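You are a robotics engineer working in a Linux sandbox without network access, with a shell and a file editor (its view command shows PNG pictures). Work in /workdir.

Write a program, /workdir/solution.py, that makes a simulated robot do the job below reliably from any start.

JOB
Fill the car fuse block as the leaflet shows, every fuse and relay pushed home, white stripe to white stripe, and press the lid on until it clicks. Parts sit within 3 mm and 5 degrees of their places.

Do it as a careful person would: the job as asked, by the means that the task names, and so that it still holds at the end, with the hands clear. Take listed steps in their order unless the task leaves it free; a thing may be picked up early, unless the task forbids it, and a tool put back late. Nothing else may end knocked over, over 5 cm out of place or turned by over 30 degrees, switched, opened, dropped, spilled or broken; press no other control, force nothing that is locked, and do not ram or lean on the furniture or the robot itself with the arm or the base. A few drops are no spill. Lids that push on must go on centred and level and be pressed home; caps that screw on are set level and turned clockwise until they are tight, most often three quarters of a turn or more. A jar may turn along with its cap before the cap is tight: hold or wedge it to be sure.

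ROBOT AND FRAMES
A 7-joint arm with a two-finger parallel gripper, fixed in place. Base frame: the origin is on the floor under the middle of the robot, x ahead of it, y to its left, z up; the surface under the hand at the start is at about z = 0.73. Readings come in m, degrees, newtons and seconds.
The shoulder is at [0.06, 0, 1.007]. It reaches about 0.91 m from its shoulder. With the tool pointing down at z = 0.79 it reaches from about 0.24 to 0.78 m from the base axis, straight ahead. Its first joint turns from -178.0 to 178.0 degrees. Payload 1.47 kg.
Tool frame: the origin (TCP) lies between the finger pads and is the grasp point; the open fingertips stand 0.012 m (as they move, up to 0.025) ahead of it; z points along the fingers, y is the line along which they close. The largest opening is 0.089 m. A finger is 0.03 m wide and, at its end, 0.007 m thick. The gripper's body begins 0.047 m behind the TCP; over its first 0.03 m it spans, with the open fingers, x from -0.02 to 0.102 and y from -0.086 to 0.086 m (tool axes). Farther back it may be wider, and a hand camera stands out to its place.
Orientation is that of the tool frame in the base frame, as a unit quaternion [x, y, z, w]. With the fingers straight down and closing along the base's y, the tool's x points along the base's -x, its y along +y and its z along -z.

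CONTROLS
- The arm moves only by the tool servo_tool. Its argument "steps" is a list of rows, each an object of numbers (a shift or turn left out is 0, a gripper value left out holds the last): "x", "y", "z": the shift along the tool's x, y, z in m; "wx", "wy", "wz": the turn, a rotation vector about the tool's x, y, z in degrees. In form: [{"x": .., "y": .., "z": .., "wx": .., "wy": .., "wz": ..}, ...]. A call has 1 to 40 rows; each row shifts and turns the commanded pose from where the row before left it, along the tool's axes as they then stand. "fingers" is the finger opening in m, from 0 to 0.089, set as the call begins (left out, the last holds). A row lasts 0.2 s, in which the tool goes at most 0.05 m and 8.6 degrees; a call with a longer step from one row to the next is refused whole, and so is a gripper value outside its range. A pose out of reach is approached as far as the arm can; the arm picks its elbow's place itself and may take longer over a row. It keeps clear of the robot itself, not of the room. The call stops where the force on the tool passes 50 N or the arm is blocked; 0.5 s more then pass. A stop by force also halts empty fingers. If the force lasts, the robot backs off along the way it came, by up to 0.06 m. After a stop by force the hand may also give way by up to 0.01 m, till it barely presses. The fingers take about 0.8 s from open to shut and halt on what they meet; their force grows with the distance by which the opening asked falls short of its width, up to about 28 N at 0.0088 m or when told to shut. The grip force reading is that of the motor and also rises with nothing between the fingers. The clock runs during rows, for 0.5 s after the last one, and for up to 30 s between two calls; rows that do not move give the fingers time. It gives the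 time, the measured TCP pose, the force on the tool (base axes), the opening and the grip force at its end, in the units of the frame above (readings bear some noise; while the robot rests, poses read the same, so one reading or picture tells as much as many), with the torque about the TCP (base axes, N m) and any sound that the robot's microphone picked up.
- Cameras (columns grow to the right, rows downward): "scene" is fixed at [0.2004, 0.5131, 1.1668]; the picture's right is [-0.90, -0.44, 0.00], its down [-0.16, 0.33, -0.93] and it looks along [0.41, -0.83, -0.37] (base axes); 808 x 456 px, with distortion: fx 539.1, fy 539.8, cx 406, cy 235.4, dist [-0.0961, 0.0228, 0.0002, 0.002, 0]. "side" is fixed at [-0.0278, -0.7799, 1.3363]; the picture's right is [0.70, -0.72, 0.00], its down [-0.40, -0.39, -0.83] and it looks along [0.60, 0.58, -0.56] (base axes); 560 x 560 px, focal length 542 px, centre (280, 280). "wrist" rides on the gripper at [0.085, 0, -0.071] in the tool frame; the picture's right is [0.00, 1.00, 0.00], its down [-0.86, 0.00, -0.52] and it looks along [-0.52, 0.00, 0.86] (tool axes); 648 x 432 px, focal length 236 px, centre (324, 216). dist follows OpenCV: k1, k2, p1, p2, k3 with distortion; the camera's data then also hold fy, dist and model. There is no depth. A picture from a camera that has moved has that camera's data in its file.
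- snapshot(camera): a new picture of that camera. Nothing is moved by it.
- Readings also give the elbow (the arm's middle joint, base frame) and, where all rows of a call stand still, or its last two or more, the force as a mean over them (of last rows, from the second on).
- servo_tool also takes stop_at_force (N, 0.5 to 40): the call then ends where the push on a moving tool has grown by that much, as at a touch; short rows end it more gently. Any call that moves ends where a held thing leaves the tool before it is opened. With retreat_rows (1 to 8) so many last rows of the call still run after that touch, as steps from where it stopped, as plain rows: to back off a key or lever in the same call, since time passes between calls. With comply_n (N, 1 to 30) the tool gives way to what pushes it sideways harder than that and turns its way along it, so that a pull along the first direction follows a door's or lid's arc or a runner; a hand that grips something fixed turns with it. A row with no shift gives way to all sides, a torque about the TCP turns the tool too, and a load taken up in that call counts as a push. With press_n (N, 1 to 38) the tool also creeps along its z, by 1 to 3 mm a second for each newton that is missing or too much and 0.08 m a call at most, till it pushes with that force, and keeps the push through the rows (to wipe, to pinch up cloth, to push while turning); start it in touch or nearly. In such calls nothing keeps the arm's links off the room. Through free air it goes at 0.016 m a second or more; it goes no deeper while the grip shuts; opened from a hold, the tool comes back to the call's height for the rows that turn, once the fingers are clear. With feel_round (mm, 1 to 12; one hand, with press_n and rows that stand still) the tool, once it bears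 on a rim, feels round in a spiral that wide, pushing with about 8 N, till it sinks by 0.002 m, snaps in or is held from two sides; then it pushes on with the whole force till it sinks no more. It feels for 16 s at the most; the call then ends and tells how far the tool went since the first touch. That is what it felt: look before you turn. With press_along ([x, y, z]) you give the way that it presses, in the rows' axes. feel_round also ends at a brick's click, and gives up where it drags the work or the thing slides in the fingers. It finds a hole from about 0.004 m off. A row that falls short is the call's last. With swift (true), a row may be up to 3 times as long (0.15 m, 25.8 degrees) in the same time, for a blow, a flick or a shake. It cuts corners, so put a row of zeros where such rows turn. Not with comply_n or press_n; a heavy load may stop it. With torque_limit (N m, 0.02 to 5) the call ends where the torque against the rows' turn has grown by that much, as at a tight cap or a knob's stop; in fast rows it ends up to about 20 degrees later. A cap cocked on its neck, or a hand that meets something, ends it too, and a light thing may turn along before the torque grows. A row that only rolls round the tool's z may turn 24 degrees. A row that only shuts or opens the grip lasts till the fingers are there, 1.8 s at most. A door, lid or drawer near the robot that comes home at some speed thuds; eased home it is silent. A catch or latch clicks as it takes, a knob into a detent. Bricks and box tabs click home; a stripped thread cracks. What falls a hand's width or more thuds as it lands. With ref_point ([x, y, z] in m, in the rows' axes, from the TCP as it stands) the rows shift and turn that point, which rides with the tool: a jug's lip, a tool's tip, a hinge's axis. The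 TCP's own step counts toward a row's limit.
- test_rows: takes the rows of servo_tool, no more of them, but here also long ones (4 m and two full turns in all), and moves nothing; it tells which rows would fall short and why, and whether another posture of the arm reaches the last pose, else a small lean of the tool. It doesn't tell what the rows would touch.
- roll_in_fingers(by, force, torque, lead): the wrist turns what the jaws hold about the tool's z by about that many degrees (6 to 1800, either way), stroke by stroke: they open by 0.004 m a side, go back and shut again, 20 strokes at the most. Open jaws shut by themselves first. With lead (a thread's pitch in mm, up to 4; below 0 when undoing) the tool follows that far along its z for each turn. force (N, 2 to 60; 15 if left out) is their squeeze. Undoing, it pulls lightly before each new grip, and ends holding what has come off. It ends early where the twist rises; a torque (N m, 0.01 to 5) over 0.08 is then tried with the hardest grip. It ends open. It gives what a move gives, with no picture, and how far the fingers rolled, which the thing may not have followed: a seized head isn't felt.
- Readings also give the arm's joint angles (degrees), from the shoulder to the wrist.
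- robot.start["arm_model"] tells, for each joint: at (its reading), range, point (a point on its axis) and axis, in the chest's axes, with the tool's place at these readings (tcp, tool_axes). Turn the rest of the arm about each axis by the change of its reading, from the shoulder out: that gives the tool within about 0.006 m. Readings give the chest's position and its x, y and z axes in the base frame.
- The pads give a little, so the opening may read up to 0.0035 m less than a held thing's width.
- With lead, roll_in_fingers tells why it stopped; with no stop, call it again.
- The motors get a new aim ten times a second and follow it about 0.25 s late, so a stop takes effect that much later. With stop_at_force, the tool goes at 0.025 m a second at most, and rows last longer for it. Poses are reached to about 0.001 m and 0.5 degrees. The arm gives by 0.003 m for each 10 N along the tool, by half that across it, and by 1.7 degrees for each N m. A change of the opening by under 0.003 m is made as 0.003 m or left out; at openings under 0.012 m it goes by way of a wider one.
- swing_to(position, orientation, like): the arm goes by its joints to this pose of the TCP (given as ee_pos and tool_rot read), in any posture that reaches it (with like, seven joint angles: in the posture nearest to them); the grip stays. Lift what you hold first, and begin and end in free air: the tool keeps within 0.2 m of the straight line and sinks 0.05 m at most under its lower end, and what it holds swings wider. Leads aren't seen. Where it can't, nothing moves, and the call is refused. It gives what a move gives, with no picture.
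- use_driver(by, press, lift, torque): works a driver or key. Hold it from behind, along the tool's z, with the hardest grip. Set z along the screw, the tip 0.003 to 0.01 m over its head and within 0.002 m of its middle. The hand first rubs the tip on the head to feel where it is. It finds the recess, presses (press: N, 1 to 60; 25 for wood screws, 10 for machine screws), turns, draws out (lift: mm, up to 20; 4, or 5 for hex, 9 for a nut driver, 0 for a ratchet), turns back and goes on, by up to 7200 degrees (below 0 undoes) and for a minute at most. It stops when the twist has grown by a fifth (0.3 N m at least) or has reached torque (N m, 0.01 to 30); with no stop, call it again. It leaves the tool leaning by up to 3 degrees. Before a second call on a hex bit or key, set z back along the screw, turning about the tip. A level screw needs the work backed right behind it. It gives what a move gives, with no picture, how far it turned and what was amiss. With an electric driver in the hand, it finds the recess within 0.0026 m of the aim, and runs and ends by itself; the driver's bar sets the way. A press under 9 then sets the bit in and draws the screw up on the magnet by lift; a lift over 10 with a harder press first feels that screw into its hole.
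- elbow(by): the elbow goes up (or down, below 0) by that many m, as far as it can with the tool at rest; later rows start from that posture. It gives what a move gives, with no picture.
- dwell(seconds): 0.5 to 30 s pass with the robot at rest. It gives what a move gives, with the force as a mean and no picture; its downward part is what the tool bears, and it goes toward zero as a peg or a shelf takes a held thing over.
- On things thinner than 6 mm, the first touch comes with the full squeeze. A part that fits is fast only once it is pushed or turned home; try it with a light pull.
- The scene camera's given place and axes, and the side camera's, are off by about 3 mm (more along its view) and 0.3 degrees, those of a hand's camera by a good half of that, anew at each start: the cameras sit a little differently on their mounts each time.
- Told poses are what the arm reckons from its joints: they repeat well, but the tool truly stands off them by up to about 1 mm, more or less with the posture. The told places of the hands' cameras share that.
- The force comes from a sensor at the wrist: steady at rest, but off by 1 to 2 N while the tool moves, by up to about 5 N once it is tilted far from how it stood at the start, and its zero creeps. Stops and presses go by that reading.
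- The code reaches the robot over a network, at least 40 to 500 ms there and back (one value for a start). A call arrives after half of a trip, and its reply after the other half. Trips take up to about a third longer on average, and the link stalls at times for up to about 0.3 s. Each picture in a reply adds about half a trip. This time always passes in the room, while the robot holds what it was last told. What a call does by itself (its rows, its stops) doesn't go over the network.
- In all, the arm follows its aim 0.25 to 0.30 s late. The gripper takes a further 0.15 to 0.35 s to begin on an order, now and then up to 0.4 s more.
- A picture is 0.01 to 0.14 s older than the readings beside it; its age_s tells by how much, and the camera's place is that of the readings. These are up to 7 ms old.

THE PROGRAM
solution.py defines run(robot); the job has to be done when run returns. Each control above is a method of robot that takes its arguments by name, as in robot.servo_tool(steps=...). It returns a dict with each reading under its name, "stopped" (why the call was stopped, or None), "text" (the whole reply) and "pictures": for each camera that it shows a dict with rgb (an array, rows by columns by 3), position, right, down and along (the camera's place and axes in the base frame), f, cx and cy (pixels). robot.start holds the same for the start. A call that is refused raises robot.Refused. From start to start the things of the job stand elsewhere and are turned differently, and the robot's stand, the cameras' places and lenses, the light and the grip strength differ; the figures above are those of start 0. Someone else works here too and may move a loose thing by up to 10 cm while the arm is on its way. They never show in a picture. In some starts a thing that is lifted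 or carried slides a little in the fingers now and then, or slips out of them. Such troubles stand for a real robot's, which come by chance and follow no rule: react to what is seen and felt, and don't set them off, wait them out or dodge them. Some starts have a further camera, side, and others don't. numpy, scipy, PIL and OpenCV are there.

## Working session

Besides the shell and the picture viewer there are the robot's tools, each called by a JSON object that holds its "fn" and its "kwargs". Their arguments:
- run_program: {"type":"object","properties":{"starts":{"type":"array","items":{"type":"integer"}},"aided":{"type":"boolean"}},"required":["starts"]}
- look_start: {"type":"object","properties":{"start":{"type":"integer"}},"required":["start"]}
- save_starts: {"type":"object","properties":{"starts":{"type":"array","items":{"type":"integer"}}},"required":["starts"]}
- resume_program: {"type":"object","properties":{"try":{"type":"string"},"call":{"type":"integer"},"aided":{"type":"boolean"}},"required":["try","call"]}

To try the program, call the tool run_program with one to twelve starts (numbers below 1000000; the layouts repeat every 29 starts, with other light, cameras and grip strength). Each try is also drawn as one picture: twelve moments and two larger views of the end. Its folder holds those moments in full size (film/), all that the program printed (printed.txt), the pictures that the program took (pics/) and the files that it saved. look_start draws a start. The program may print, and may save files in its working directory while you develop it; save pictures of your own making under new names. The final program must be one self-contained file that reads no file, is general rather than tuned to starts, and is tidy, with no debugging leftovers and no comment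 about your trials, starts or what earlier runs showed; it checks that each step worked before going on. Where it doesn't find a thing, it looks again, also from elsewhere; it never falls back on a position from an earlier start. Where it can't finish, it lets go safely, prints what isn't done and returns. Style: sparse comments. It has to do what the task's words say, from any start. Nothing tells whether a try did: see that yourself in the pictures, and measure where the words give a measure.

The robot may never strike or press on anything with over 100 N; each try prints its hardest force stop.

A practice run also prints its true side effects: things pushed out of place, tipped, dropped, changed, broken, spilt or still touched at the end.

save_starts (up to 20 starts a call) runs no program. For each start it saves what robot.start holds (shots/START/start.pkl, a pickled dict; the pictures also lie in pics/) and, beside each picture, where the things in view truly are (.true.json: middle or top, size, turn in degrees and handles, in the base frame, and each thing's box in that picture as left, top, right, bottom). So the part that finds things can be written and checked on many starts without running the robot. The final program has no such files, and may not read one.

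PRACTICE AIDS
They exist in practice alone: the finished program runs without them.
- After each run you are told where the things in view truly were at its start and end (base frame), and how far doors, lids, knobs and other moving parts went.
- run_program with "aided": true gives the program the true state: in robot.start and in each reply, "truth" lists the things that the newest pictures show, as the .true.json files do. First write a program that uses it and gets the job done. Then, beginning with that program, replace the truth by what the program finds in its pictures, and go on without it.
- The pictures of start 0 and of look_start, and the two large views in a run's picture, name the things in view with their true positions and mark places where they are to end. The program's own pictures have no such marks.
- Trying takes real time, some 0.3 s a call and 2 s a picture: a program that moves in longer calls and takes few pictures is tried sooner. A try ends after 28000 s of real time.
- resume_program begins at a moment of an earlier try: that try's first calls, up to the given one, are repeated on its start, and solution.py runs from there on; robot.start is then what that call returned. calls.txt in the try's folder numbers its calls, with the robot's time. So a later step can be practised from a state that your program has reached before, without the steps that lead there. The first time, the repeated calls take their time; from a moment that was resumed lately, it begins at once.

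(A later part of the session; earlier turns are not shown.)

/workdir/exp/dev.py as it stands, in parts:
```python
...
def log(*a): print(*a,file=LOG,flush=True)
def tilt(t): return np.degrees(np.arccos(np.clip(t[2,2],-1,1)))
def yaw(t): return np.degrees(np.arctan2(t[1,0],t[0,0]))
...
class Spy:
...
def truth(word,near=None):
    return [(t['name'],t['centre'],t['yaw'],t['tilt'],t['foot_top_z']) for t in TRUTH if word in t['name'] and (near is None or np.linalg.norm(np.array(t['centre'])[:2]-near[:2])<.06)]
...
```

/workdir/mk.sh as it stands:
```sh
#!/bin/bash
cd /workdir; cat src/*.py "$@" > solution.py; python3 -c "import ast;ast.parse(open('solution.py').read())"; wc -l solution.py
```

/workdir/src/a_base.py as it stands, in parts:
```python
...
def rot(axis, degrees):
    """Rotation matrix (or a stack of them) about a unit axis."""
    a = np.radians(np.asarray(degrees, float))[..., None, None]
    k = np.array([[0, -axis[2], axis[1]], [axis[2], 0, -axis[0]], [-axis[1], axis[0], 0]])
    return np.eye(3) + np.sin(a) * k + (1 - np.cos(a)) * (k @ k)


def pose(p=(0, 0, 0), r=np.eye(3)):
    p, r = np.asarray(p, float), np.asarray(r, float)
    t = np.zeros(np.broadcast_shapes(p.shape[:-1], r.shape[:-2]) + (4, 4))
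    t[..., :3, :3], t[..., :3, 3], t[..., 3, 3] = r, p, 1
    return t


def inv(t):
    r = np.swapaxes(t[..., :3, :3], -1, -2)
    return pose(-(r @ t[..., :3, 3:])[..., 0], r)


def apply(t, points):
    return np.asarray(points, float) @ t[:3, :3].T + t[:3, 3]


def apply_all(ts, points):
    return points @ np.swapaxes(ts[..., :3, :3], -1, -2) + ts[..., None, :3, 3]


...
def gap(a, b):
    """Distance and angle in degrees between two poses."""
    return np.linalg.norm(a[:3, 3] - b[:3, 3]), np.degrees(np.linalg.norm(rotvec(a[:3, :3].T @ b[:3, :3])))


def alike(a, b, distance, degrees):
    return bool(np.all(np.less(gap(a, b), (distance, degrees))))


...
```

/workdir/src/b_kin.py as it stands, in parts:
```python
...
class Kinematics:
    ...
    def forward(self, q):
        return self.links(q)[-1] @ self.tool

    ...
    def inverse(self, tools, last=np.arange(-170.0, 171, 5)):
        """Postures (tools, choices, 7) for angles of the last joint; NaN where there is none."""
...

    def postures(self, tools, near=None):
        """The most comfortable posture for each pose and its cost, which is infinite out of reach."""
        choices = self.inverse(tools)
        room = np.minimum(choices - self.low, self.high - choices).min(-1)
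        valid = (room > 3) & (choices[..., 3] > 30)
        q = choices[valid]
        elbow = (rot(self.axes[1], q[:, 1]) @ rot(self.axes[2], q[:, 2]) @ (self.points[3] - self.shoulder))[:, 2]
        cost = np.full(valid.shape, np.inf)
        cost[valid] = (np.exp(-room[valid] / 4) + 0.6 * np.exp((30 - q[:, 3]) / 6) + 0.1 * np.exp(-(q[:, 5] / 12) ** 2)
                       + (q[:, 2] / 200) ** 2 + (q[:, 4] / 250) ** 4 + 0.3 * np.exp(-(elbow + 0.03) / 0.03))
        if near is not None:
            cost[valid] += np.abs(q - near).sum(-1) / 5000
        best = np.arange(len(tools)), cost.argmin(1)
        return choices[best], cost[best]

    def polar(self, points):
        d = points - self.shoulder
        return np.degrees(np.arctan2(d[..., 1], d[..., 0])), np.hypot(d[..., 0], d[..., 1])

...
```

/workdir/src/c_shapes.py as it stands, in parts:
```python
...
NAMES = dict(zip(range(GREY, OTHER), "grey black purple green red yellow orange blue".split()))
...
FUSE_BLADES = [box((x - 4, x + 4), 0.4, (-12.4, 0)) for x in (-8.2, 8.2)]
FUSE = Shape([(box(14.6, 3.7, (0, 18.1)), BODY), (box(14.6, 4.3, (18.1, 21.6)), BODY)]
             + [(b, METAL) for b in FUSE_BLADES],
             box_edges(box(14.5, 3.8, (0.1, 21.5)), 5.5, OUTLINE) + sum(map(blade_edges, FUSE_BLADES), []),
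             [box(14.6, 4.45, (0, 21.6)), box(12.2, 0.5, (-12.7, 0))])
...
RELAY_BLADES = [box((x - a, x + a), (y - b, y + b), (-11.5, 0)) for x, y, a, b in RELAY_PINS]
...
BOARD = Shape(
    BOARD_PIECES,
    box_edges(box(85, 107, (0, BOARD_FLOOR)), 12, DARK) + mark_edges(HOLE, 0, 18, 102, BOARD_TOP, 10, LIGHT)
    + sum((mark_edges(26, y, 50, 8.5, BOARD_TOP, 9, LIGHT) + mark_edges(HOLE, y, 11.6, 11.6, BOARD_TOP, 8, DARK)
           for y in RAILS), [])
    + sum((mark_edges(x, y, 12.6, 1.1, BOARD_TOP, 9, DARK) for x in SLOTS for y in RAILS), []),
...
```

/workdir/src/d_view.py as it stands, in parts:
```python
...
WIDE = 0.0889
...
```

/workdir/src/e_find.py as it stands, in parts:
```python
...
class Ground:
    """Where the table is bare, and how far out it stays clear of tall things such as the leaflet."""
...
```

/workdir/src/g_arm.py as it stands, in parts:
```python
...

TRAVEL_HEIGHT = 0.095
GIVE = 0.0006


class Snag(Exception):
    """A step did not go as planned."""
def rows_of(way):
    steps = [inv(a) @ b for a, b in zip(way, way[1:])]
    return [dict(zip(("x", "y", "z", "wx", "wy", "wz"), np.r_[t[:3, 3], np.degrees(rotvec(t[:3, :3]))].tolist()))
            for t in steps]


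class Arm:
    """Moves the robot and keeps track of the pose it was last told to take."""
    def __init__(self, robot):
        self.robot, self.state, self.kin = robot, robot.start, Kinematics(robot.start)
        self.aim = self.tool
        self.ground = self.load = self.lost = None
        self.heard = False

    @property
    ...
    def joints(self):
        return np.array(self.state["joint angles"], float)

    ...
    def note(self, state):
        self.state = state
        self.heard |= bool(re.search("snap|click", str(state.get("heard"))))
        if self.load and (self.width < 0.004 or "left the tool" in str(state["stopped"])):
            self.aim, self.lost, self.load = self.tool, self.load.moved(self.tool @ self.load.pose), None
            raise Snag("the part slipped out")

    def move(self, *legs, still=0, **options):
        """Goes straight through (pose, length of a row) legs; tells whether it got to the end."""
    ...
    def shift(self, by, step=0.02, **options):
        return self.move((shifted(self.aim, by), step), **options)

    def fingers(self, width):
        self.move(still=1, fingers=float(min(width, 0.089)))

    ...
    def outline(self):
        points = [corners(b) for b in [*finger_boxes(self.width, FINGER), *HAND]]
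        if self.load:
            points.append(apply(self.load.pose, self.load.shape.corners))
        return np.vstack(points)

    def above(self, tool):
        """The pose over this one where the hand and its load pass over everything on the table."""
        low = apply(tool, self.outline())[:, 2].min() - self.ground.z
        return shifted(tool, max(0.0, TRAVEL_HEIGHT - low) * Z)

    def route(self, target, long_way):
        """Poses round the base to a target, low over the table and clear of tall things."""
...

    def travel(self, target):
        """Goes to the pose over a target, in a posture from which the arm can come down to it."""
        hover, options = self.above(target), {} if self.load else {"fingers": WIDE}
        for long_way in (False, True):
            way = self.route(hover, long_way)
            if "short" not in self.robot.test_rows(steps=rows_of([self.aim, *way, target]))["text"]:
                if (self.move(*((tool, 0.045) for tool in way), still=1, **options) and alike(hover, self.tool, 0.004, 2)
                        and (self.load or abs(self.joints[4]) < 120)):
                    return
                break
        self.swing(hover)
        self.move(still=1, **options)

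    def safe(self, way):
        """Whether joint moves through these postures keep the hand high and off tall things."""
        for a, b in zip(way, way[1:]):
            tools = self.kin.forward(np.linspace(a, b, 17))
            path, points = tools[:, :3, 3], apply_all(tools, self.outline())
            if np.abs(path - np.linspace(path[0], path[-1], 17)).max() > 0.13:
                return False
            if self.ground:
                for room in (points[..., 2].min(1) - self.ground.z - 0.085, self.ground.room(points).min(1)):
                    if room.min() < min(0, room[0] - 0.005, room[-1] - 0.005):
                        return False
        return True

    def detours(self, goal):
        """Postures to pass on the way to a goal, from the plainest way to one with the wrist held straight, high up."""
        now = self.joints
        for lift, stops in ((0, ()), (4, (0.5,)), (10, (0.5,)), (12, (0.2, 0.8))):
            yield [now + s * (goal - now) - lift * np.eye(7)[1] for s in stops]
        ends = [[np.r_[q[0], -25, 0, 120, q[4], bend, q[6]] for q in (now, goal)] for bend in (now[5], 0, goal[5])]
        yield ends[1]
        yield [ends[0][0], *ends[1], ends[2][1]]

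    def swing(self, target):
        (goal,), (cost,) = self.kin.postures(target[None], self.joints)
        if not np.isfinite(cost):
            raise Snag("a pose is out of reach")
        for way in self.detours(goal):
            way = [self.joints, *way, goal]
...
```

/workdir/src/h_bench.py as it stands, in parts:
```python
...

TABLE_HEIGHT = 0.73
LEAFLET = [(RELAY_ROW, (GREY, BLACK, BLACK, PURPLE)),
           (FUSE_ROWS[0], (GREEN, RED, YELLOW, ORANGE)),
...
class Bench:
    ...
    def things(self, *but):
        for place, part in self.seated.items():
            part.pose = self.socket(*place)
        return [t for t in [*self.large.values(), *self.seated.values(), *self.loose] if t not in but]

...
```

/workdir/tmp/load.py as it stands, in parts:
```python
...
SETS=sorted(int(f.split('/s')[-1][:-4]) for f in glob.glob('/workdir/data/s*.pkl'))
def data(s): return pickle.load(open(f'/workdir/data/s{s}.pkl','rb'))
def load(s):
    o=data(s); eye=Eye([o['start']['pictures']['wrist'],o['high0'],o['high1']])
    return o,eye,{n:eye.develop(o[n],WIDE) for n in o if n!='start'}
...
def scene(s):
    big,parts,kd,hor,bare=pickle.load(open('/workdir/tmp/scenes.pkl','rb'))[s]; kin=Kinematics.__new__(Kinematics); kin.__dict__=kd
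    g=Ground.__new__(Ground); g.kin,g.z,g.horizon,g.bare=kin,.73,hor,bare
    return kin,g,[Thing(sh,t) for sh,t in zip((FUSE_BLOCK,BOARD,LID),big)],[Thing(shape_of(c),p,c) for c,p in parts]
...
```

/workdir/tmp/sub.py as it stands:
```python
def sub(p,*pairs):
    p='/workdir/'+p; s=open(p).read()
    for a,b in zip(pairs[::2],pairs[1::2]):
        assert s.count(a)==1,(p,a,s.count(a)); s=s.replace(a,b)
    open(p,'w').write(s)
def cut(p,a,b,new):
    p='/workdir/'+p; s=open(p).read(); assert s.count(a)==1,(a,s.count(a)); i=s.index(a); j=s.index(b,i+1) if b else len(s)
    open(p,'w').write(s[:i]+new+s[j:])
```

```bash
cd /workdir && tmp/L 018_start9 167 189 150 | grep -v "pic\|short"; echo; tmp/L 018_start9 279 298 170| grep -v "pic\|short"; echo; tmp/L 018_start20 192 205 200
```

```text
MOVE stand 1.33 <purple [490.1 -19.8 746.6] t98 y-4> lean -38,60 w28 g0.08 -> [589.5 182.4 742.1]
 275.2 travel<approach {f: 0.0889} [475.6 -19.9 853.6] F [-0. 0.2 -0.5] w 88.7 [ 0 -2 -2 141 -176 -2 -4]
 277.6 swing<travel [445.6 71.9 858.4] F [-0.6 0.5 -0.9] w 88.7 [ -27 -8 22 152 -104 -11 -76]
 280.1 swing<travel [475.4 -19.6 853.3] F [ 0. 0.1 -0.4] w 88.7 [ -58 -7 49 166 -21 -22 -161]
 281.0 travel<approach {f: 0.0889} [475.4 -19.3 853.7] F [ 0.2 0.2 -0.7] w 88.7 [ -58 -7 49 166 -21 -22 -161]
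 286.1 lower<take {sf: 3, f: 0.034} [475.2 -19.7 763.2] F [-0.3 0.4 -0.3] w 34.4 
 287.6 fingers<take {f: 0.0} [475.2 -19.7 763.2] F [-0.3 0.3 -0.2] w 28.1 
 290.0 take<perform [475. -18.6 857.4] F [ 0.1 0.6 -1.1] w 28.1 
 297.5 travel<carry [571.4 185.9 855.4] F [-0.5 0.5 -0.6] w 28.1 [-107 -36 148 134 61 -37 -2]
 held <purple [589.5 182.6 843.4] t0 y-11> [('purple', [0.596, 0.181, 0.843], 169.0, 1, [0.824, 0.861])]
 303.1 lower<perform {sf: 3} [571.7 186. 760.8] F [-0.4 0.6 -0.1] w 28.1 stopped in row 13 
 304.4 fingers<release {f: 0.0341} [571.7 186. 760.8] F [-0.2 0.6 -0.4] w 34.0 
 306.5 withdraw<release [570.8 186.1 850.3] F [-0.1 0.2 -0.5] w 34.0 
MOVE seat 0.11 <purple [589.5 182.4 748.6] t0 y-11> lean 0,0 w28 g0.06 -> [ 569.5 -254.9 770. ]
 309.9 travel<approach {f: 0.0889} [589.8 182.4 849.7] F [ 0. 0.1 -0.6] w 88.7 [-108 -46 113 101 47 65 0]
SNAG things have moved

MOVE seat 0.11 <yellow [579. -57.7 758.6] t0 y90> lean 0,0 w9 g0.06 -> [ 528.2 -296.6 770. ]
 468.5 travel<approach {f: 0.0889} [579.1 -57.4 849.6] F [-0. 0.2 -0.4] w 88.4 [-154 -69 104 71 -114 -84 47]
 472.5 lower<take {sf: 3, f: 0.0149} [579.5 -58.1 785.6] F [-0.4 0.3 -0.5] w 14.8 
 473.9 fingers<take {f: 0.0} [579.5 -58.1 785.7] F [-0.4 0.4 -0.4] w 8.8 
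 476.2 take<perform [579.7 -58.4 869.2] F [-0.2 0.2 -0.5] w 8.5 
SNAG the arm finds no way
 478.1 withdraw<recover [579.4 -58.1 889.4] F [-0.5 -0.2 -0.6] w 8.5 
 480.7 travel<lay_down [589.1 183. 869. ] F [-0.6 0.4 -0.7] w 8.5 [-143 -74 103 41 -109 -92 61]
 486.0 lower<lay_down {sf: 3} [589.5 182.4 774.5] F [-0.2 0. 0. ] w 8.5 stopped in row 13 
 487.3 fingers<release {f: 0.0149} [589.5 182.3 774.5] F [-0.3 0.1 -0.1] w 14.4 
 489.2 withdraw<release [589.8 182. 850. ] F [-0.2 0.3 -0.7] w 14.4 
 496.7 travel<face {f: 0.0889} [596.6 165.5 852.2] F [-0.3 0.1 -0.5] w 88.7 [-141 -68 123 45 -138 -79 -111]
SNAG the arm finds no way

MOVE seat 0.11 <red [621.5 -10.3 758.7] t0 y0> lean 0,0 w9 g0.06 -> [ 516.4 -221. 770. ]
 276.6 travel<approach {f: 0.0889} [621.7 -10.2 850.3] F [ 0.2 -0.2 0. ] w 88.9 [-36 31 40 103 -24 54 14]
 pic 30 look<approach
 280.5 lower<take {sf: 3, f: 0.0149} [621.3 -10.9 785.2] F [ 0.3 -0.2 0.1] w 14.8 
 short 0.0
 281.9 fingers<take {f: 0.0} [621. -11.1 785.9] F [ 0.2 -0. 0.4] w 9.0 
 284.1 take<perform [621.2 -11.4 869.5] F [ 0.2 -0.3 -3.2] w 8.6 
 286.6 travel<carry [ 524. -213.1 876.4] F [11.3 12.5 5.9] w 15.2 [-63 17 40 115 -12 51 -4]
 287.8 swing<travel [ 523.2 -213.1 876.4] F [ 8.2 12.3 6.5] w 13.7 [-42 14 18 116 -4 50 -9]
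SNAG the arm was held up
 289.2 withdraw<recover [ 518. -217.2 890. ] F [ 2.2 6.8 -0.3] w 12.5 
 291.7 travel<lay_down [ 415.9 -425.1 866.5] F [ 0.2 0. -2.8] w 9.0 [-54 21 4 105 -2 51 -12]
 292.7 swing<travel [ 419.6 -415.6 869.1] F [ 0.5 -0.3 -2.9] w 9.0 [-45 20 -4 106 3 52 -15]
 293.5 travel<lay_down [ 419.9 -415.7 869.2] F [ 0.4 -0.3 -2.9] w 9.0 [-45 20 -4 106 3 52 -15]
```

View /workdir/runs/018_start20/film.png

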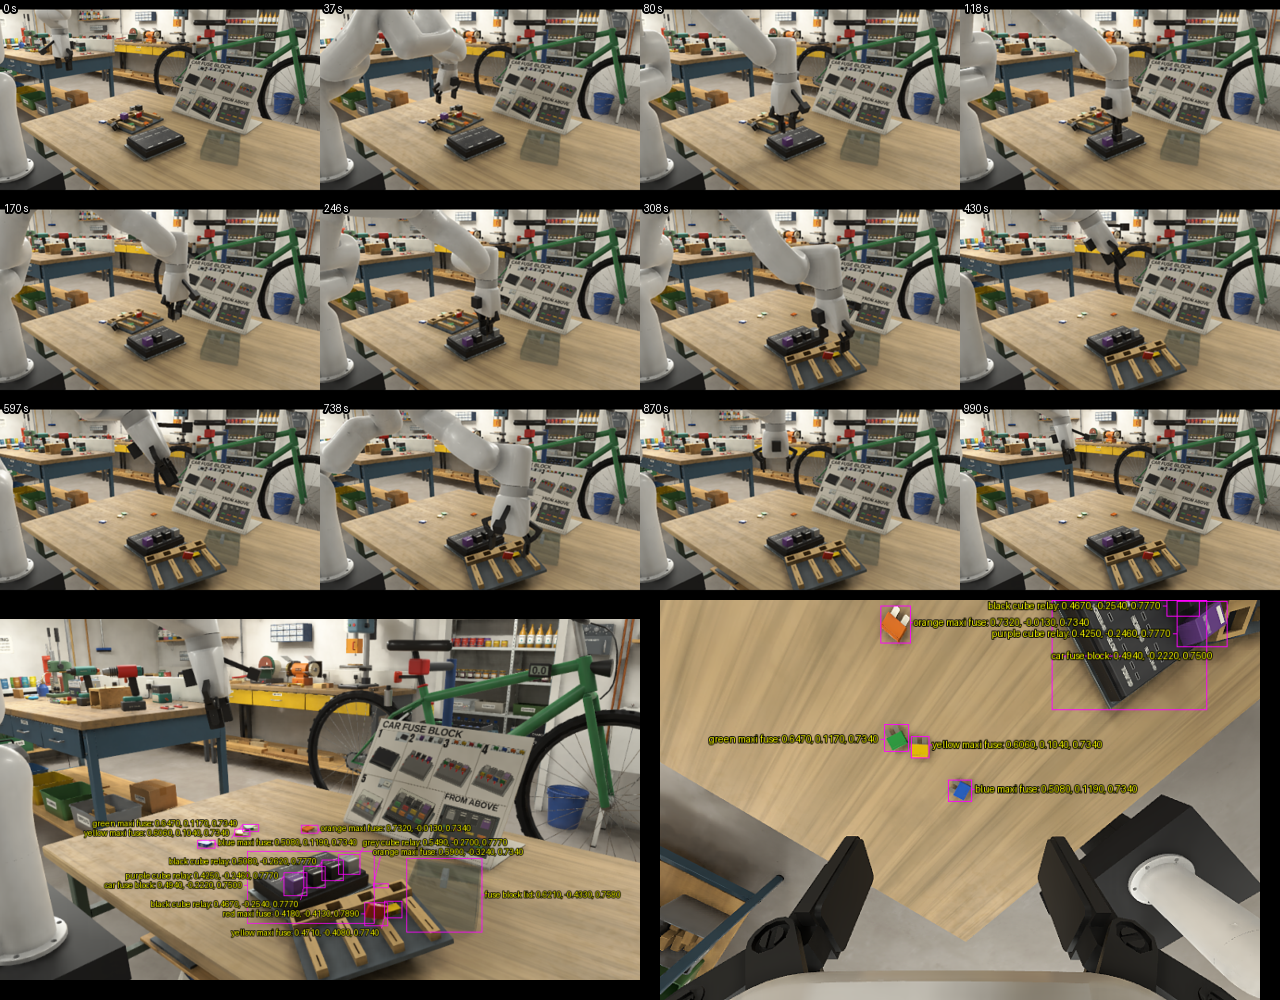

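```bash
cd /workdir && grep -n " 281.9 s\| 280.5 s" runs/018_start20/calls.txt; cat > exp/e6.py <<'E'

def run(robot):
    arm=Arm(Spy(robot)); T=arm.tool
    def tr():
        arm.robot.snapshot(camera='wrist'); log('TRUTH',truth('board'),truth('red',T[:3,3]))
    tr()
    arm.move(still=3); log(arm.state['text'])
    for k in range(6): arm.shift(0.003*Z,0.001,still=3)
    tr()
    for ax in (Z,Y,X):
        for a in (3,-6,3): arm.move((arm.aim@pose([0,0,.035])@pose(r=rot(ax,a))@pose([0,0,-.035]),0.002),still=3)
        tr()
    arm.move((T,0.002),still=3,stop_at_force=3); arm.fingers(0.015); tr(); arm.fingers(0)
    for k in range(3): arm.shift(0.006*Z,0.002,still=3)
    tr()
E
./mk.sh exp/dev.py exp/e6.py
```

```text
176:176 280.5 s servo_tool
177:177 281.9 s servo_tool
1741 solution.py
```

{"fn": "resume_program", "kwargs": {"try": "018_start20", "call": 177, "aided": true}}

```text
start 20: the program ran to its end; ended at 320 s after 29 calls; force stops 1, the hardest at 50 N; side effects: fb fuse1 is still touched; picture: runs/019_start20/film.png
truly, at the start (base frame, m): car fuse block middle [0.495, -0.222, 0.75], turned 169.0 degrees; green maxi fuse middle [0.647, 0.117, 0.734], turned -114.0 degrees; red maxi fuse middle [0.622, -0.011, 0.759], turned -180.0 degrees; yellow maxi fuse middle [0.606, 0.104, 0.734], turned -143.0 degrees; orange maxi fuse middle [0.603, -0.075, 0.743], turned 178.0 degrees; yellow maxi fuse middle [0.634, 0.03, 0.751], turned -180.0 degrees; orange maxi fuse middle [0.732, -0.013, 0.734], turned -178.0 degrees; blue maxi fuse middle [0.508, 0.119, 0.734], turned -77.0 degrees; green maxi fuse middle [0.549, -0.033, 0.743], turned 154.0 degrees; grey cube relay middle [0.698, 0.108, 0.744], turned -109.0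 degrees; black cube relay middle [0.487, 0.011, 0.749], turned 160.0 degrees; black cube relay middle [0.691, 0.06, 0.761], turned 90.0 degrees; purple cube relay middle [0.564, 0.03, 0.761], turned 3.0 degrees; fuse block lid middle [0.621, -0.433, 0.758], turned 20.0 degrees; fuse and relay board middle [0.607, -0.002, 0.742], turned -90.0 degrees
truly, at the end (base frame, m): car fuse block middle [0.495, -0.222, 0.75], turned 169.0 degrees; green maxi fuse middle [0.647, 0.117, 0.734], turned -114.0 degrees; red maxi fuse middle [0.622, -0.011, 0.779], turned -179.0 degrees; yellow maxi fuse middle [0.606, 0.104, 0.734], turned -143.0 degrees; orange maxi fuse middle [0.605, -0.075, 0.756], turned 179.0 degrees; yellow maxi fuse middle [0.633, 0.03, 0.769], turned -179.0 degrees; orange maxi fuse middle [0.732, -0.013, 0.734], turned -178.0 degrees; blue maxi fuse middle [0.508, 0.119, 0.734], turned -77.0 degrees; green maxi fuse middle [0.551, -0.034, 0.749], turned 155.0 degrees; grey cube relay middle [0.55, -0.27, 0.777], turned -11.0 degrees; black cube relay middle [0.508, -0.261, 0.777], turned -12.0 degrees; black cube relay middle [0.467, -0.253, 0.777], turned -11.0 degrees; purple cube relay middle [0.426, -0.244, 0.777], turned -11.0 degrees; fuse block lid middle [0.621, -0.433, 0.758], turned 20.0 degrees; fuse and relay board middle [0.608, -0.002, 0.756], turned -89.0 degrees; fuse block leaflet middle [0.915, -0.258, 0.863], turned -96.0 degrees
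```

```bash
cd /workdir && tmp/L 019_start20 1 70 200 | grep -v "pic "
```

```text
TRUTH [('fuse and relay board', [0.607, -0.002, 0.742], -90.0, 0, [0.73, 0.754])] [('red', [0.622, -0.011, 0.759], -179.0, 0, [0.742, 0.776])]
 283.2 run<<module> [621. -10.8 786.1] F [0.1 0.1 0.3] w 8.6 
time_s: 283.2
ee_pos: [0.621, -0.0108, 0.7861]
tool_rot: [1.0, 0.01, -0.001, -0.001]
wrist_force: [0.1, 0.1, 0.3]
mean force: [0.1, 0.12, 0.35]
moment: [0.05, 0.06, -0.1]
grip_width: 0.0086
grip_force: 27.7
joint angles: [-34.1, 37.7, 37.4, 104.8, -29.9, 47.8, 17.1]
elbow: [0.2541, -0.093, 1.213]
joints allow a turn about the tool's z of: [210.0, -210.0]
chest position: [-0.0, -0.0001, 1.007]
chest axes: [[1.0, 0.0, 0.0], [0.0, 1.0, 0.0], [0.0, 0.0, 1.0]]
stops so far: 1, the hardest at 50 N
 285.2 run<<module> [621.1 -10.7 788.4] F [ 0.2 -0.1 -2.3] w 8.6 
 287.2 run<<module> [621. -11.1 790.7] F [ 0.2 -0.3 -2.5] w 8.6 
 289.2 run<<module> [620.7 -11.2 793.8] F [ 0.1 -0.3 -2.5] w 8.6 
 291.2 run<<module> [620.8 -11.1 795.7] F [ 0.1 -0.3 -2.5] w 8.6 
 293.2 run<<module> [621.1 -10.8 800. ] F [ 0.2 -0.3 -2.6] w 8.6 
 295.3 run<<module> [620.8 -10.9 802.4] F [ 0.3 -0.3 -2.5] w 8.6 
TRUTH [('fuse and relay board', [0.608, -0.002, 0.755], -89.0, 7, [0.73, 0.78])] [('red', [0.622, -0.011, 0.776], -179.0, 0, [0.758, 0.793])]
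 296.8 run<<module> [621.7 -11.2 803. ] F [ 0.3 -0.3 -2.6] w 8.6 
 298.2 run<<module> [620.8 -11.6 803. ] F [ 0.5 -0.1 -2.6] w 8.6 
 299.6 run<<module> [621.1 -11.2 802.9] F [ 0.2 -0.4 -2.5] w 8.6 
TRUTH [('fuse and relay board', [0.608, -0.003, 0.755], -88.0, 7, [0.73, 0.78])] [('red', [0.622, -0.011, 0.776], -178.0, 0, [0.759, 0.793])]
 301.1 run<<module> [619.7 -11.2 802.4] F [ 0.6 -0.3 -2.1] w 8.6 
 302.7 run<<module> [622.7 -11.5 802.4] F [ 0.3 -0.2 -2.9] w 8.6 
 304.1 run<<module> [621.1 -11.1 802.6] F [ 0.6 -0.4 -2.3] w 8.6 
TRUTH [('fuse and relay board', [0.608, -0.003, 0.754], -89.0, 7, [0.73, 0.779])] [('red', [0.622, -0.011, 0.776], -179.0, 0, [0.759, 0.793])]
 305.6 run<<module> [621.2 -13. 802.6] F [ 0.3 -0.2 -2.2] w 8.6 
 307.2 run<<module> [621. -10. 803.1] F [ 0.6 -0.2 -2.3] w 8.6 
 308.6 run<<module> [620.7 -11.3 803.3] F [ 0.2 -0.1 -2.7] w 8.6 
TRUTH [('fuse and relay board', [0.608, -0.003, 0.755], -89.0, 7, [0.73, 0.779])] [('red', [0.622, -0.011, 0.776], -179.0, 0, [0.759, 0.793])]
 311.4 run<<module> {sf: 3} [620.7 -10.8 788.3] F [ 0.7 -0.4 -2. ] w 8.6 stopped in row 11 
 312.6 fingers<run {f: 0.015} [620.8 -10.8 788.4] F [ 0.4 -0.3 -0.3] w 15.2 
TRUTH [('fuse and relay board', [0.606, -0.002, 0.742], -89.0, 0, [0.73, 0.754])] [('red', [0.621, -0.011, 0.761], -179.0, 0, [0.744, 0.778])]
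 314.1 fingers<run {f: 0.0} [620.7 -10.8 788.3] F [ 0.5 -0.3 0.2] w 8.6 
 316.1 run<<module> [620.8 -10.9 793.8] F [ 0.4 -0.2 -2.7] w 8.6 
 318.1 run<<module> [620.5 -11.2 799.8] F [ 0.5 -0.4 -2.6] w 8.6 
 320.1 run<<module> [621.3 -10.7 805.9] F [ 0.5 -0.5 -2.6] w 8.6 
TRUTH [('fuse and relay board', [0.608, -0.002, 0.756], -89.0, 8, [0.73, 0.782])] [('red', [0.622, -0.011, 0.779], -179.0, 0, [0.762, 0.796])]
```

```bash
cd /workdir && cat > tmp/t36.py <<'E'
exec(open('/workdir/tmp/load.py').read())
for s in SETS:
    kin,g,K,P=scene(s)
    for p in P:
        bl=FUSE_BLADES if p.shape is FUSE else RELAY_BLADES
        pts=np.vstack([b[0]+(b[1]-b[0])*np.random.rand(200,3) for b in bl]); q=apply(inv(K[1].pose)@p.pose,pts)
        ins=np.any([((q>b[0]+.001)&(q<b[1]-.001)).all(1) for b in BOARD.solids],0).mean()
        L=inv(K[1].pose)@p.pose
        if ins>.03: print(s,NAMES[p.colour],round(ins,2),L[:3,3]*1000,round(tilt(L)),round(yaw(L)))
import json
print(json.load(open(glob.glob('shots/20/pics/*scene.true.json')[0])).__repr__()[:700])
E
python3 tmp/t36.py; cat > exp/e6.py <<'E'

def run(robot):
    arm=Arm(Spy(robot)); T=arm.tool
    def tr():
        arm.robot.snapshot(camera='wrist'); log('TRUTH',truth('board'),truth('red',T[:3,3]))
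    arm.move(still=2)
    for k in range(4):
      arm.shift(0.004*Z,0.002,still=2)
      for j in range(3):
        if arm.state['mean force'][2]>-.5: break
        A=arm.aim
        arm.move(*[(A@pose([0,0,.035])@pose(r=rot(Y,a))@pose([0,0,-.035]),0.002) for a in (12,0,-12,0)],still=2)
      tr()
E
./mk.sh exp/dev.py exp/e6.py
```

```text
20 red 0.36 [ 8.91 14.77 24.  ] 0 90
{'time_s': 0.0, 'things': [{'name': 'car fuse block', 'centre': [0.495, -0.222, 0.75], 'size': [0.2, 0.136, 0.04], 'yaw': 169.0, 'tilt': 0, 'foot_top_z': [0.73, 0.77], 'box': [312, 293, 472, 384]}, {'name': 'green maxi fuse', 'centre': [0.647, 0.117, 0.734], 'size': [0.029, 0.009, 0.034], 'yaw': -114.0, 'tilt': 87, 'foot_top_z': [0.728, 0.739]}, {'name': 'red maxi fuse', 'centre': [0.622, -0.011, 0.759], 'size': [0.029, 0.009, 0.034], 'yaw': -180.0, 'tilt': 0, 'foot_top_z': [0.742, 0.776], 'box': [344, 258, 358, 280]}, {'name': 'yellow maxi fuse', 'centre': [0.606, 0.104, 0.734], 'size': [0.029, 0.009, 0.034], 'yaw': -143.0, 'tilt': 87, 'foot_top_z': [0.728, 0.739]}, {'name': 'orange maxi fu
1739 solution.py
```

{"fn": "resume_program", "kwargs": {"try": "018_start20", "call": 177, "aided": true}}

```text
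start 20: the program ran to its end; ended at 340 s after 21 calls; force stops 0; side effects: fb fuse1 is still touched; picture: runs/020_start20/film.png
truly, at the start (base frame, m): car fuse block middle [0.495, -0.222, 0.75], turned 169.0 degrees; green maxi fuse middle [0.647, 0.117, 0.734], turned -114.0 degrees; red maxi fuse middle [0.622, -0.011, 0.759], turned -180.0 degrees; yellow maxi fuse middle [0.606, 0.104, 0.734], turned -143.0 degrees; orange maxi fuse middle [0.603, -0.075, 0.743], turned 178.0 degrees; yellow maxi fuse middle [0.634, 0.03, 0.751], turned -180.0 degrees; orange maxi fuse middle [0.732, -0.013, 0.734], turned -178.0 degrees; blue maxi fuse middle [0.508, 0.119, 0.734], turned -77.0 degrees; green maxi fuse middle [0.549, -0.033, 0.743], turned 154.0 degrees; grey cube relay middle [0.698, 0.108, 0.744], turned -109.0 degrees; black cube relay middle [0.487, 0.011, 0.749], turned 160.0 degrees; black cube relay middle [0.691, 0.06, 0.761], turned 90.0 degrees; purple cube relay middle [0.564, 0.03, 0.761], turned 3.0 degrees; fuse block lid middle [0.621, -0.433, 0.758], turned 20.0 degrees; fuse and relay board middle [0.607, -0.002, 0.742], turned -90.0 degrees
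truly, at the end (base frame, m): car fuse block middle [0.495, -0.222, 0.75], turned 169.0 degrees; green maxi fuse middle [0.647, 0.117, 0.734], turned -114.0 degrees; red maxi fuse middle [0.622, -0.011, 0.774], turned -179.0 degrees; yellow maxi fuse middle [0.606, 0.104, 0.734], turned -143.0 degrees; orange maxi fuse middle [0.605, -0.079, 0.751], turned 178.0 degrees; yellow maxi fuse middle [0.633, 0.03, 0.762], turned -179.0 degrees; orange maxi fuse middle [0.732, -0.013, 0.734], turned -178.0 degrees; blue maxi fuse middle [0.508, 0.119, 0.734], turned -77.0 degrees; green maxi fuse middle [0.55, -0.035, 0.747], turned 155.0 degrees; grey cube relay middle [0.55, -0.27, 0.777], turned -11.0 degrees; black cube relay middle [0.508, -0.261, 0.777], turned -12.0 degrees; black cube relay middle [0.467, -0.253, 0.777], turned -11.0 degrees; purple cube relay middle [0.426, -0.244, 0.777], turned -11.0 degrees; fuse block lid middle [0.621, -0.433, 0.758], turned 20.0 degrees; fuse and relay board middle [0.607, -0.002, 0.751], turned -89.0 degrees; fuse block leaflet middle [0.915, -0.258, 0.863], turned -96.0 degrees
```

```bash
cd /workdir && tmp/L 020_start20 1 70 200 | grep -v "pic "
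```

```text
 282.9 run<<module> [621. -10.8 786.1] F [0.1 0.1 0.3] w 8.6 
 284.5 run<<module> [620.5 -11. 788.6] F [ 0.1 -0.2 -2.7] w 8.6 
 288.7 run<<module> [620.7 -11.2 789. ] F [ 0.1 0. -2.1] w 8.6 
 292.9 run<<module> [621. -11.2 789.1] F [ 0.2 -0.1 -2.1] w 8.6 
 297.1 run<<module> [620.7 -11. 789.6] F [ 0.4 0.1 -2.2] w 8.6 
TRUTH [('fuse and relay board', [0.607, -0.003, 0.744], -89.0, 1, [0.73, 0.758])] [('red', [0.621, -0.011, 0.763], -179.0, 0, [0.746, 0.78])]
 298.8 run<<module> [620.6 -11.4 793.4] F [ 0.5 -0.1 -2.5] w 8.6 
 303.0 run<<module> [620.6 -11.1 794. ] F [ 0.5 -0.2 -2.1] w 8.6 
 307.2 run<<module> [621.1 -11. 793.5] F [ 0.4 -0.3 -2.2] w 8.6 
 311.4 run<<module> [621. -10.9 793.5] F [ 0.5 -0.5 -2.1] w 8.6 
TRUTH [('fuse and relay board', [0.607, -0.002, 0.746], -89.0, 2, [0.73, 0.763])] [('red', [0.622, -0.011, 0.767], -179.0, 0, [0.749, 0.784])]
 313.1 run<<module> [621.2 -10.8 797.1] F [ 0.4 -0.3 -2.7] w 8.6 
 317.3 run<<module> [620.7 -10.9 797.1] F [ 0.5 -0.3 -2.3] w 8.6 
 321.5 run<<module> [620.9 -10.9 796.9] F [ 0.5 -0.2 -2.1] w 8.6 
 325.7 run<<module> [620.8 -11.4 797.2] F [ 0.5 -0.3 -2.1] w 8.6 
TRUTH [('fuse and relay board', [0.607, -0.003, 0.748], -89.0, 3, [0.73, 0.767])] [('red', [0.622, -0.012, 0.77], -179.0, 0, [0.753, 0.787])]
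 327.4 run<<module> [621. -11.6 800.5] F [ 0.3 -0.2 -2.5] w 8.6 
 331.6 run<<module> [621.1 -11.4 800.9] F [ 0.8 -0.3 -2.1] w 8.6 
 335.8 run<<module> [621.2 -11.5 800.7] F [ 0.7 -0.3 -2.2] w 8.6 
 340.0 run<<module> [620.9 -10.8 801. ] F [ 0.7 -0.3 -2.2] w 8.6 
TRUTH [('fuse and relay board', [0.607, -0.002, 0.751], -89.0, 5, [0.73, 0.771])] [('red', [0.622, -0.011, 0.774], -179.0, 0, [0.757, 0.791])]
```

```bash
cd /workdir && python3 - <<'E'
import json,glob,numpy as np
for s in range(29):
    L=[]
    for f in glob.glob(f'/workdir/shots/{s}/pics/*.true.json'):
        for t in json.load(open(f))['things']:
            if not any(u['centre']==t['centre'] for u in L): L.append(t)
    b=[t for t in L if 'board' in t['name']]
    if not b: print(s,'no board'); continue
    b=b[0]; a=np.radians(b['yaw']); R=np.array([[np.cos(a),np.sin(a)],[-np.sin(a),np.cos(a)]])
    o=[(t['name'][:3]+t['name'][-5:],(R@(np.array(t['centre'][:2])-b['centre'][:2])*1000).round().astype(int).tolist(),int((t['yaw']-b['yaw'])%180),round(t['foot_top_z'][0]*1000-730)) for t in L if ('maxi' in t['name'] or 'cube' in t['name']) and t['tilt']<8 and t['foot_top_z'][0]>.7405 and t['foot_top_z'][0]<.752]
    if o: print(s,o)
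E
cat > exp/e6.py <<'E'

def run(robot):
    arm=Arm(Spy(robot)); T=arm.tool
    def tr():
        arm.robot.snapshot(camera='wrist'); log('TRUTH',truth('board'),truth('red',T[:3,3]))
    arm.shift(0.003*Z,0.002,still=2)
    for k in range(3):
      A=arm.aim
      for a in (35,-35):
        arm.move(*[(A@pose([0,0,.035])@pose(r=rot(Y,b))@pose([0,0,-.035]),0.005) for b in (a/3,a*2/3,a)],still=2); tr()
        arm.move(*[(A@pose([0,0,.035])@pose(r=rot(Y,b))@pose([0,0,-.035]),0.005) for b in (a*2/3,a/3,0)],still=2); tr()
      arm.shift(0.004*Z,0.002,still=2)
      if arm.state['mean force'][2]>-.5: break
E
./mk.sh exp/dev.py exp/e6.py
```

```text
0 [('yel fuse', [-65, -28], 119, 11)]
1 [('gre fuse', [-47, 33], 165, 11)]
3 [('grerelay', [-62, 28], 0, 12), ('blarelay', [-62, 84], 0, 12)]
4 no board
6 [('blu fuse', [-62, -38], 175, 12), ('grerelay', [-62, 28], 0, 12), ('blarelay', [-62, 84], 0, 12)]
7 [('grerelay', [-62, 28], 0, 12)]
8 [('yel fuse', [-77, 34], 22, 11)]
9 no board
10 [('gre fuse', [-72, 99], 120, 11)]
11 no board
14 [('grerelay', [-62, 28], 0, 12)]
15 no board
18 [('blarelay', [-62, -84], 90, 12), ('purrelay', [-62, -28], 90, 12)]
19 no board
20 [('red fuse', [9, 15], 90, 12), ('blarelay', [-62, 84], 0, 12), ('purrelay', [-32, -43], 93, 12)]
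21 [('gre fuse', [-60, 83], 125, 11)]
22 [('blarelay', [-62, 84], 0, 12)]
24 no board
25 [('blarelay', [-72, 86], 172, 13)]
26 no board
28 no board
1739 solution.py
```

{"fn": "resume_program", "kwargs": {"try": "018_start20", "call": 177, "aided": true}}

```text
start 20: the program ran to its end; ended at 295 s after 10 calls; force stops 0; side effects: fb fuse1 is still touched; picture: runs/021_start20/film.png
truly, at the start (base frame, m): car fuse block middle [0.495, -0.222, 0.75], turned 169.0 degrees; green maxi fuse middle [0.647, 0.117, 0.734], turned -114.0 degrees; red maxi fuse middle [0.622, -0.011, 0.759], turned -180.0 degrees; yellow maxi fuse middle [0.606, 0.104, 0.734], turned -143.0 degrees; orange maxi fuse middle [0.603, -0.075, 0.743], turned 178.0 degrees; yellow maxi fuse middle [0.634, 0.03, 0.751], turned -180.0 degrees; orange maxi fuse middle [0.732, -0.013, 0.734], turned -178.0 degrees; blue maxi fuse middle [0.508, 0.119, 0.734], turned -77.0 degrees; green maxi fuse middle [0.549, -0.033, 0.743], turned 154.0 degrees; grey cube relay middle [0.698, 0.108, 0.744], turned -109.0 degrees; black cube relay middle [0.487, 0.011, 0.749], turned 160.0 degrees; black cube relay middle [0.691, 0.06, 0.761], turned 90.0 degrees; purple cube relay middle [0.564, 0.03, 0.761], turned 3.0 degrees; fuse block lid middle [0.621, -0.433, 0.758], turned 20.0 degrees; fuse and relay board middle [0.607, -0.002, 0.742], turned -90.0 degrees
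truly, at the end (base frame, m): car fuse block middle [0.495, -0.222, 0.75], turned 169.0 degrees; green maxi fuse middle [0.647, 0.117, 0.734], turned -114.0 degrees; red maxi fuse middle [0.615, -0.011, 0.767], turned -179.0 degrees; yellow maxi fuse middle [0.606, 0.105, 0.734], turned -142.0 degrees; orange maxi fuse middle [0.596, -0.077, 0.743], turned 180.0 degrees; yellow maxi fuse middle [0.624, 0.03, 0.751], turned -179.0 degrees; orange maxi fuse middle [0.732, -0.013, 0.734], turned -178.0 degrees; blue maxi fuse middle [0.508, 0.119, 0.734], turned -77.0 degrees; green maxi fuse middle [0.54, -0.035, 0.743], turned 157.0 degrees; grey cube relay middle [0.55, -0.27, 0.777], turned -11.0 degrees; black cube relay middle [0.508, -0.261, 0.777], turned -12.0 degrees; black cube relay middle [0.467, -0.253, 0.777], turned -11.0 degrees; purple cube relay middle [0.426, -0.244, 0.777], turned -11.0 degrees; fuse block lid middle [0.621, -0.433, 0.758], turned 20.0 degrees; fuse and relay board middle [0.597, -0.003, 0.742], turned -89.0 degrees; fuse block leaflet middle [0.915, -0.258, 0.863], turned -96.0 degrees
```

```bash
cd /workdir && tmp/L 021_start20 1 70 200 | grep -v "pic " | sed 's/fuse and relay //'
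```

```text
 283.3 run<<module> [620.7 -10.8 788.2] F [ 0.3 -0.1 -2.5] w 8.6 
 285.9 run<<module> [600.4 -11.2 782.1] F [-0.1 -0.2 0.3] w 9.0 
TRUTH [('board', [0.599, -0.002, 0.743], -89.0, 0, [0.73, 0.756])] [('red', [0.612, -0.011, 0.759], -179.0, 14, [0.739, 0.779])]
 288.4 run<<module> [620.7 -10.9 788.5] F [ 0.4 -0.1 -0.5] w 9.0 
TRUTH [('board', [0.598, -0.002, 0.742], -89.0, 0, [0.73, 0.754])] [('red', [0.617, -0.011, 0.763], -179.0, 20, [0.742, 0.784])]
 290.7 run<<module> [642.5 -12.2 788. ] F [ 3.4 -1.3 6.9] w 9.0 
TRUTH [('board', [0.6, -0.004, 0.742], -89.0, 0, [0.73, 0.754])] [('red', [0.626, -0.013, 0.768], -179.0, 51, [0.746, 0.79])]
 293.2 run<<module> [620.9 -12.1 791.4] F [ 1.3 -1.9 7.1] w 9.0 
TRUTH [('board', [0.6, -0.004, 0.742], -89.0, 0, [0.73, 0.754])] [('red', [0.618, -0.012, 0.767], -179.0, 20, [0.746, 0.788])]
 295.0 run<<module> [618.2 -10.5 791.5] F [ 0.5 -0.7 -0.4] w 9.0 
```

```bash
cd /workdir
python3 - <<'E'
exec(open('tmp/sub.py').read())
cut('src/b_kin.py','    def postures(','    def polar(','''    def strain(self, q):
        """How awkward each posture is: near a limit, stretched, twisted or with a low elbow."""
        room = np.minimum(q - self.low, self.high - q).min(-1)
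        elbow = (rot(self.axes[1], q[:, 1]) @ rot(self.axes[2], q[:, 2]) @ (self.points[3] - self.shoulder))[:, 2]
        return (np.exp(-room / 4) + 0.6 * np.exp((30 - q[:, 3]) / 6) + 0.1 * np.exp(-(q[:, 5] / 12) ** 2)
                + (q[:, 2] / 200) ** 2 + (q[:, 4] / 220) ** 4 + 0.3 * np.exp(-(elbow + 0.03) / 0.03))

    def postures(self, tools, near=None):
        """The most comfortable posture for each pose and its cost, which is infinite out of reach."""
        choices = self.inverse(tools)
        valid = (np.minimum(choices - self.low, self.high - choices).min(-1) > 3) & (choices[..., 3] > 30)
        cost = np.full(valid.shape, np.inf)
        cost[valid] = self.strain(choices[valid])
        if near is not None:
            cost[valid] += np.abs(choices[valid] - near).sum(-1) / 8000
        best = np.arange(len(tools)), cost.argmin(1)
        return choices[best], cost[best]

''')
cut('src/g_arm.py','    def travel(',None,'''    def travel(self, target):
        """Goes to the pose over a target, in a posture from which the arm can come down to it."""
        hover, options = self.above(target), {} if self.load else {"fingers": WIDE}
        for long_way in (False, True):
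            way = self.route(hover, long_way)
            if "short" not in self.robot.test_rows(steps=rows_of([self.aim, *way, target]))["text"]:
                if not self.move(*((tool, 0.045) for tool in way), still=1, **options):
                    break
                strain = self.kin.strain(self.joints[None]) - self.kin.postures(hover[None])[1]
                if alike(hover, self.tool, 0.004, 2) and (self.load or strain < 0.17):
                    return
                break
        self.swing(hover)
        self.move(still=1, **options)

    def safe(self, way):
        """Whether joint moves through these postures keep the hand high, near its ends and off tall things."""
        tools = self.kin.forward(np.concatenate([np.linspace(a, b, 25) for a, b in zip(way, way[1:])]))
        path, points = tools[:, :3, 3], apply_all(tools, self.outline())
        bearing = self.kin.polar(path)[0]
        rooms = [points[..., 2].min(1) - TABLE_HEIGHT - TRAVEL_HEIGHT + 0.01, self.kin.polar(points)[1].min(1) - 0.2,
                 (30 - np.abs(bearing - bearing.clip(*sorted(bearing[[0, -1]])))) / 100]
        if self.ground:
            rooms.append(self.ground.room(points).min(1))
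        return all(room.min() >= min(0, room[0] - 0.005, room[-1] - 0.005) for room in rooms)

    def detour(self, now, goal):
        """A safe way through the joints to a goal, sought among ever wider bows."""
        for spread in np.linspace(0, 1, 1500) ** 0.5:
            stops = now + np.sort(self.dice.random((2, 1)), 0) * (goal - now)
            stops += spread * (self.dice.normal(0, BOW) + self.dice.normal(0, BOW, (2, 7)) / 2)
            way = [now, *stops.clip(self.kin.low + 4, self.kin.high - 4), goal] if spread else [now, goal]
            if self.safe(way):
                return way
        raise Snag("the arm finds no way")

    def stages(self, a, b):
        """Postures from a to b, so close that the tool goes nearly straight between them."""
        path = self.kin.forward(np.linspace(a, b, 9))[:, :3, 3]
        straight = np.abs(path - np.linspace(path[0], path[-1], 9)).max() < 0.1
        if straight and path[[0, -1], 2].min() - path[:, 2].min() < 0.03 and not (self.load and np.abs(b - a).max() > 30):
            return [b]
        return self.stages(a, (a + b) / 2) + self.stages((a + b) / 2, b)

    def swing(self, target):
        (goal,), (cost,) = self.kin.postures(target[None], self.joints)
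        for _ in range(4 if np.isfinite(cost) else 0):
            way = self.detour(self.joints, goal)
            steps = [q for a, b in zip(way, way[1:]) for q in self.stages(a, b)]
            with contextlib.suppress(self.robot.Refused):
                if all(self.swing_joints(self.kin.forward(q), q) for q in steps[:-1]):
                    return self.swing_joints(target, goal)
        raise Snag("a pose is out of reach")

    def swing_joints(self, target, posture):
        """Swings to a pose; tells whether the arm took the posture that was meant."""
        self.note(self.robot.swing_to(position=target[:3, 3].tolist(), like=posture.tolist(),
                                      orientation=Rotation.from_matrix(target[:3, :3]).as_quat().tolist()))
        self.aim = target
        if gap(target, self.tool)[0] > 0.006:
            self.aim = self.tool
            raise Snag("the arm was held up")
        return np.abs(self.joints - posture).max() < 10
''')
sub('src/g_arm.py','TRAVEL_HEIGHT = 0.095\nGIVE = 0.0006\n','TABLE_HEIGHT, TRAVEL_HEIGHT = 0.73, 0.095\nGIVE = 0.0006\nBOW = (15, 30, 15, 30, 30, 40, 15)\n',
'        self.heard = False\n','        self.heard, self.dice = False, np.random.default_rng(0)\n')
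sub('src/h_bench.py','TABLE_HEIGHT = 0.73\n','')
E
cat > tmp/t37.py <<'E'
exec(open('/workdir/tmp/load.py').read())
class R: start=data(9)['start']
arm=Arm(R); g=arm.ground=Ground.__new__(Ground); g.kin,g.z,g.horizon=arm.kin,.73,np.full(361,.82)
Q=[np.array(m.split(),float) for f in glob.glob('runs/01[348]*/log.txt') for m in re.findall(r'travel<.*\[([-\d ]{20,})\]',open(f).read())]
Q=np.array([q for q in Q if len(q)==7]); T=arm.kin.forward(Q); ex=arm.kin.strain(Q)-arm.kin.postures(T)[1]
print(len(Q),np.percentile(ex[np.isfinite(ex)],[25,50,75,90]))
rng=np.random.default_rng(0); out=[]
for i in np.flatnonzero(ex>.17)[::2]:
  for j in (i,rng.integers(len(Q))):
    (goal,),(c,)=arm.kin.postures(T[j][None],Q[i])
    if not np.isfinite(c): continue
    t0=time.time()
    try: w=arm.detour(Q[i],goal); st=[q for a,b in zip(w,w[1:]) for q in arm.stages(a,b)]; P=arm.kin.forward(np.concatenate([np.linspace(a,b,20) for a,b in zip(w,w[1:])]))[:,:3,3]; out.append((time.time()-t0,len(st),P[:,2].max(),sum(np.abs(b-a).max() for a,b in zip(w,w[1:]))))
    except Snag: print('fail',Q[i],goal)
print(len(out),np.percentile(out,[10,50,90,100],axis=0))
E
python3 tmp/t37.py
```

```text
354 [0.   0.01 0.05 0.29]
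42 [[  0.     2.     0.93 116.33]
 [  0.     2.     1.14 151.54]
 [  0.17   4.     1.32 204.05]
 [  0.35   4.     1.58 275.  ]]
```

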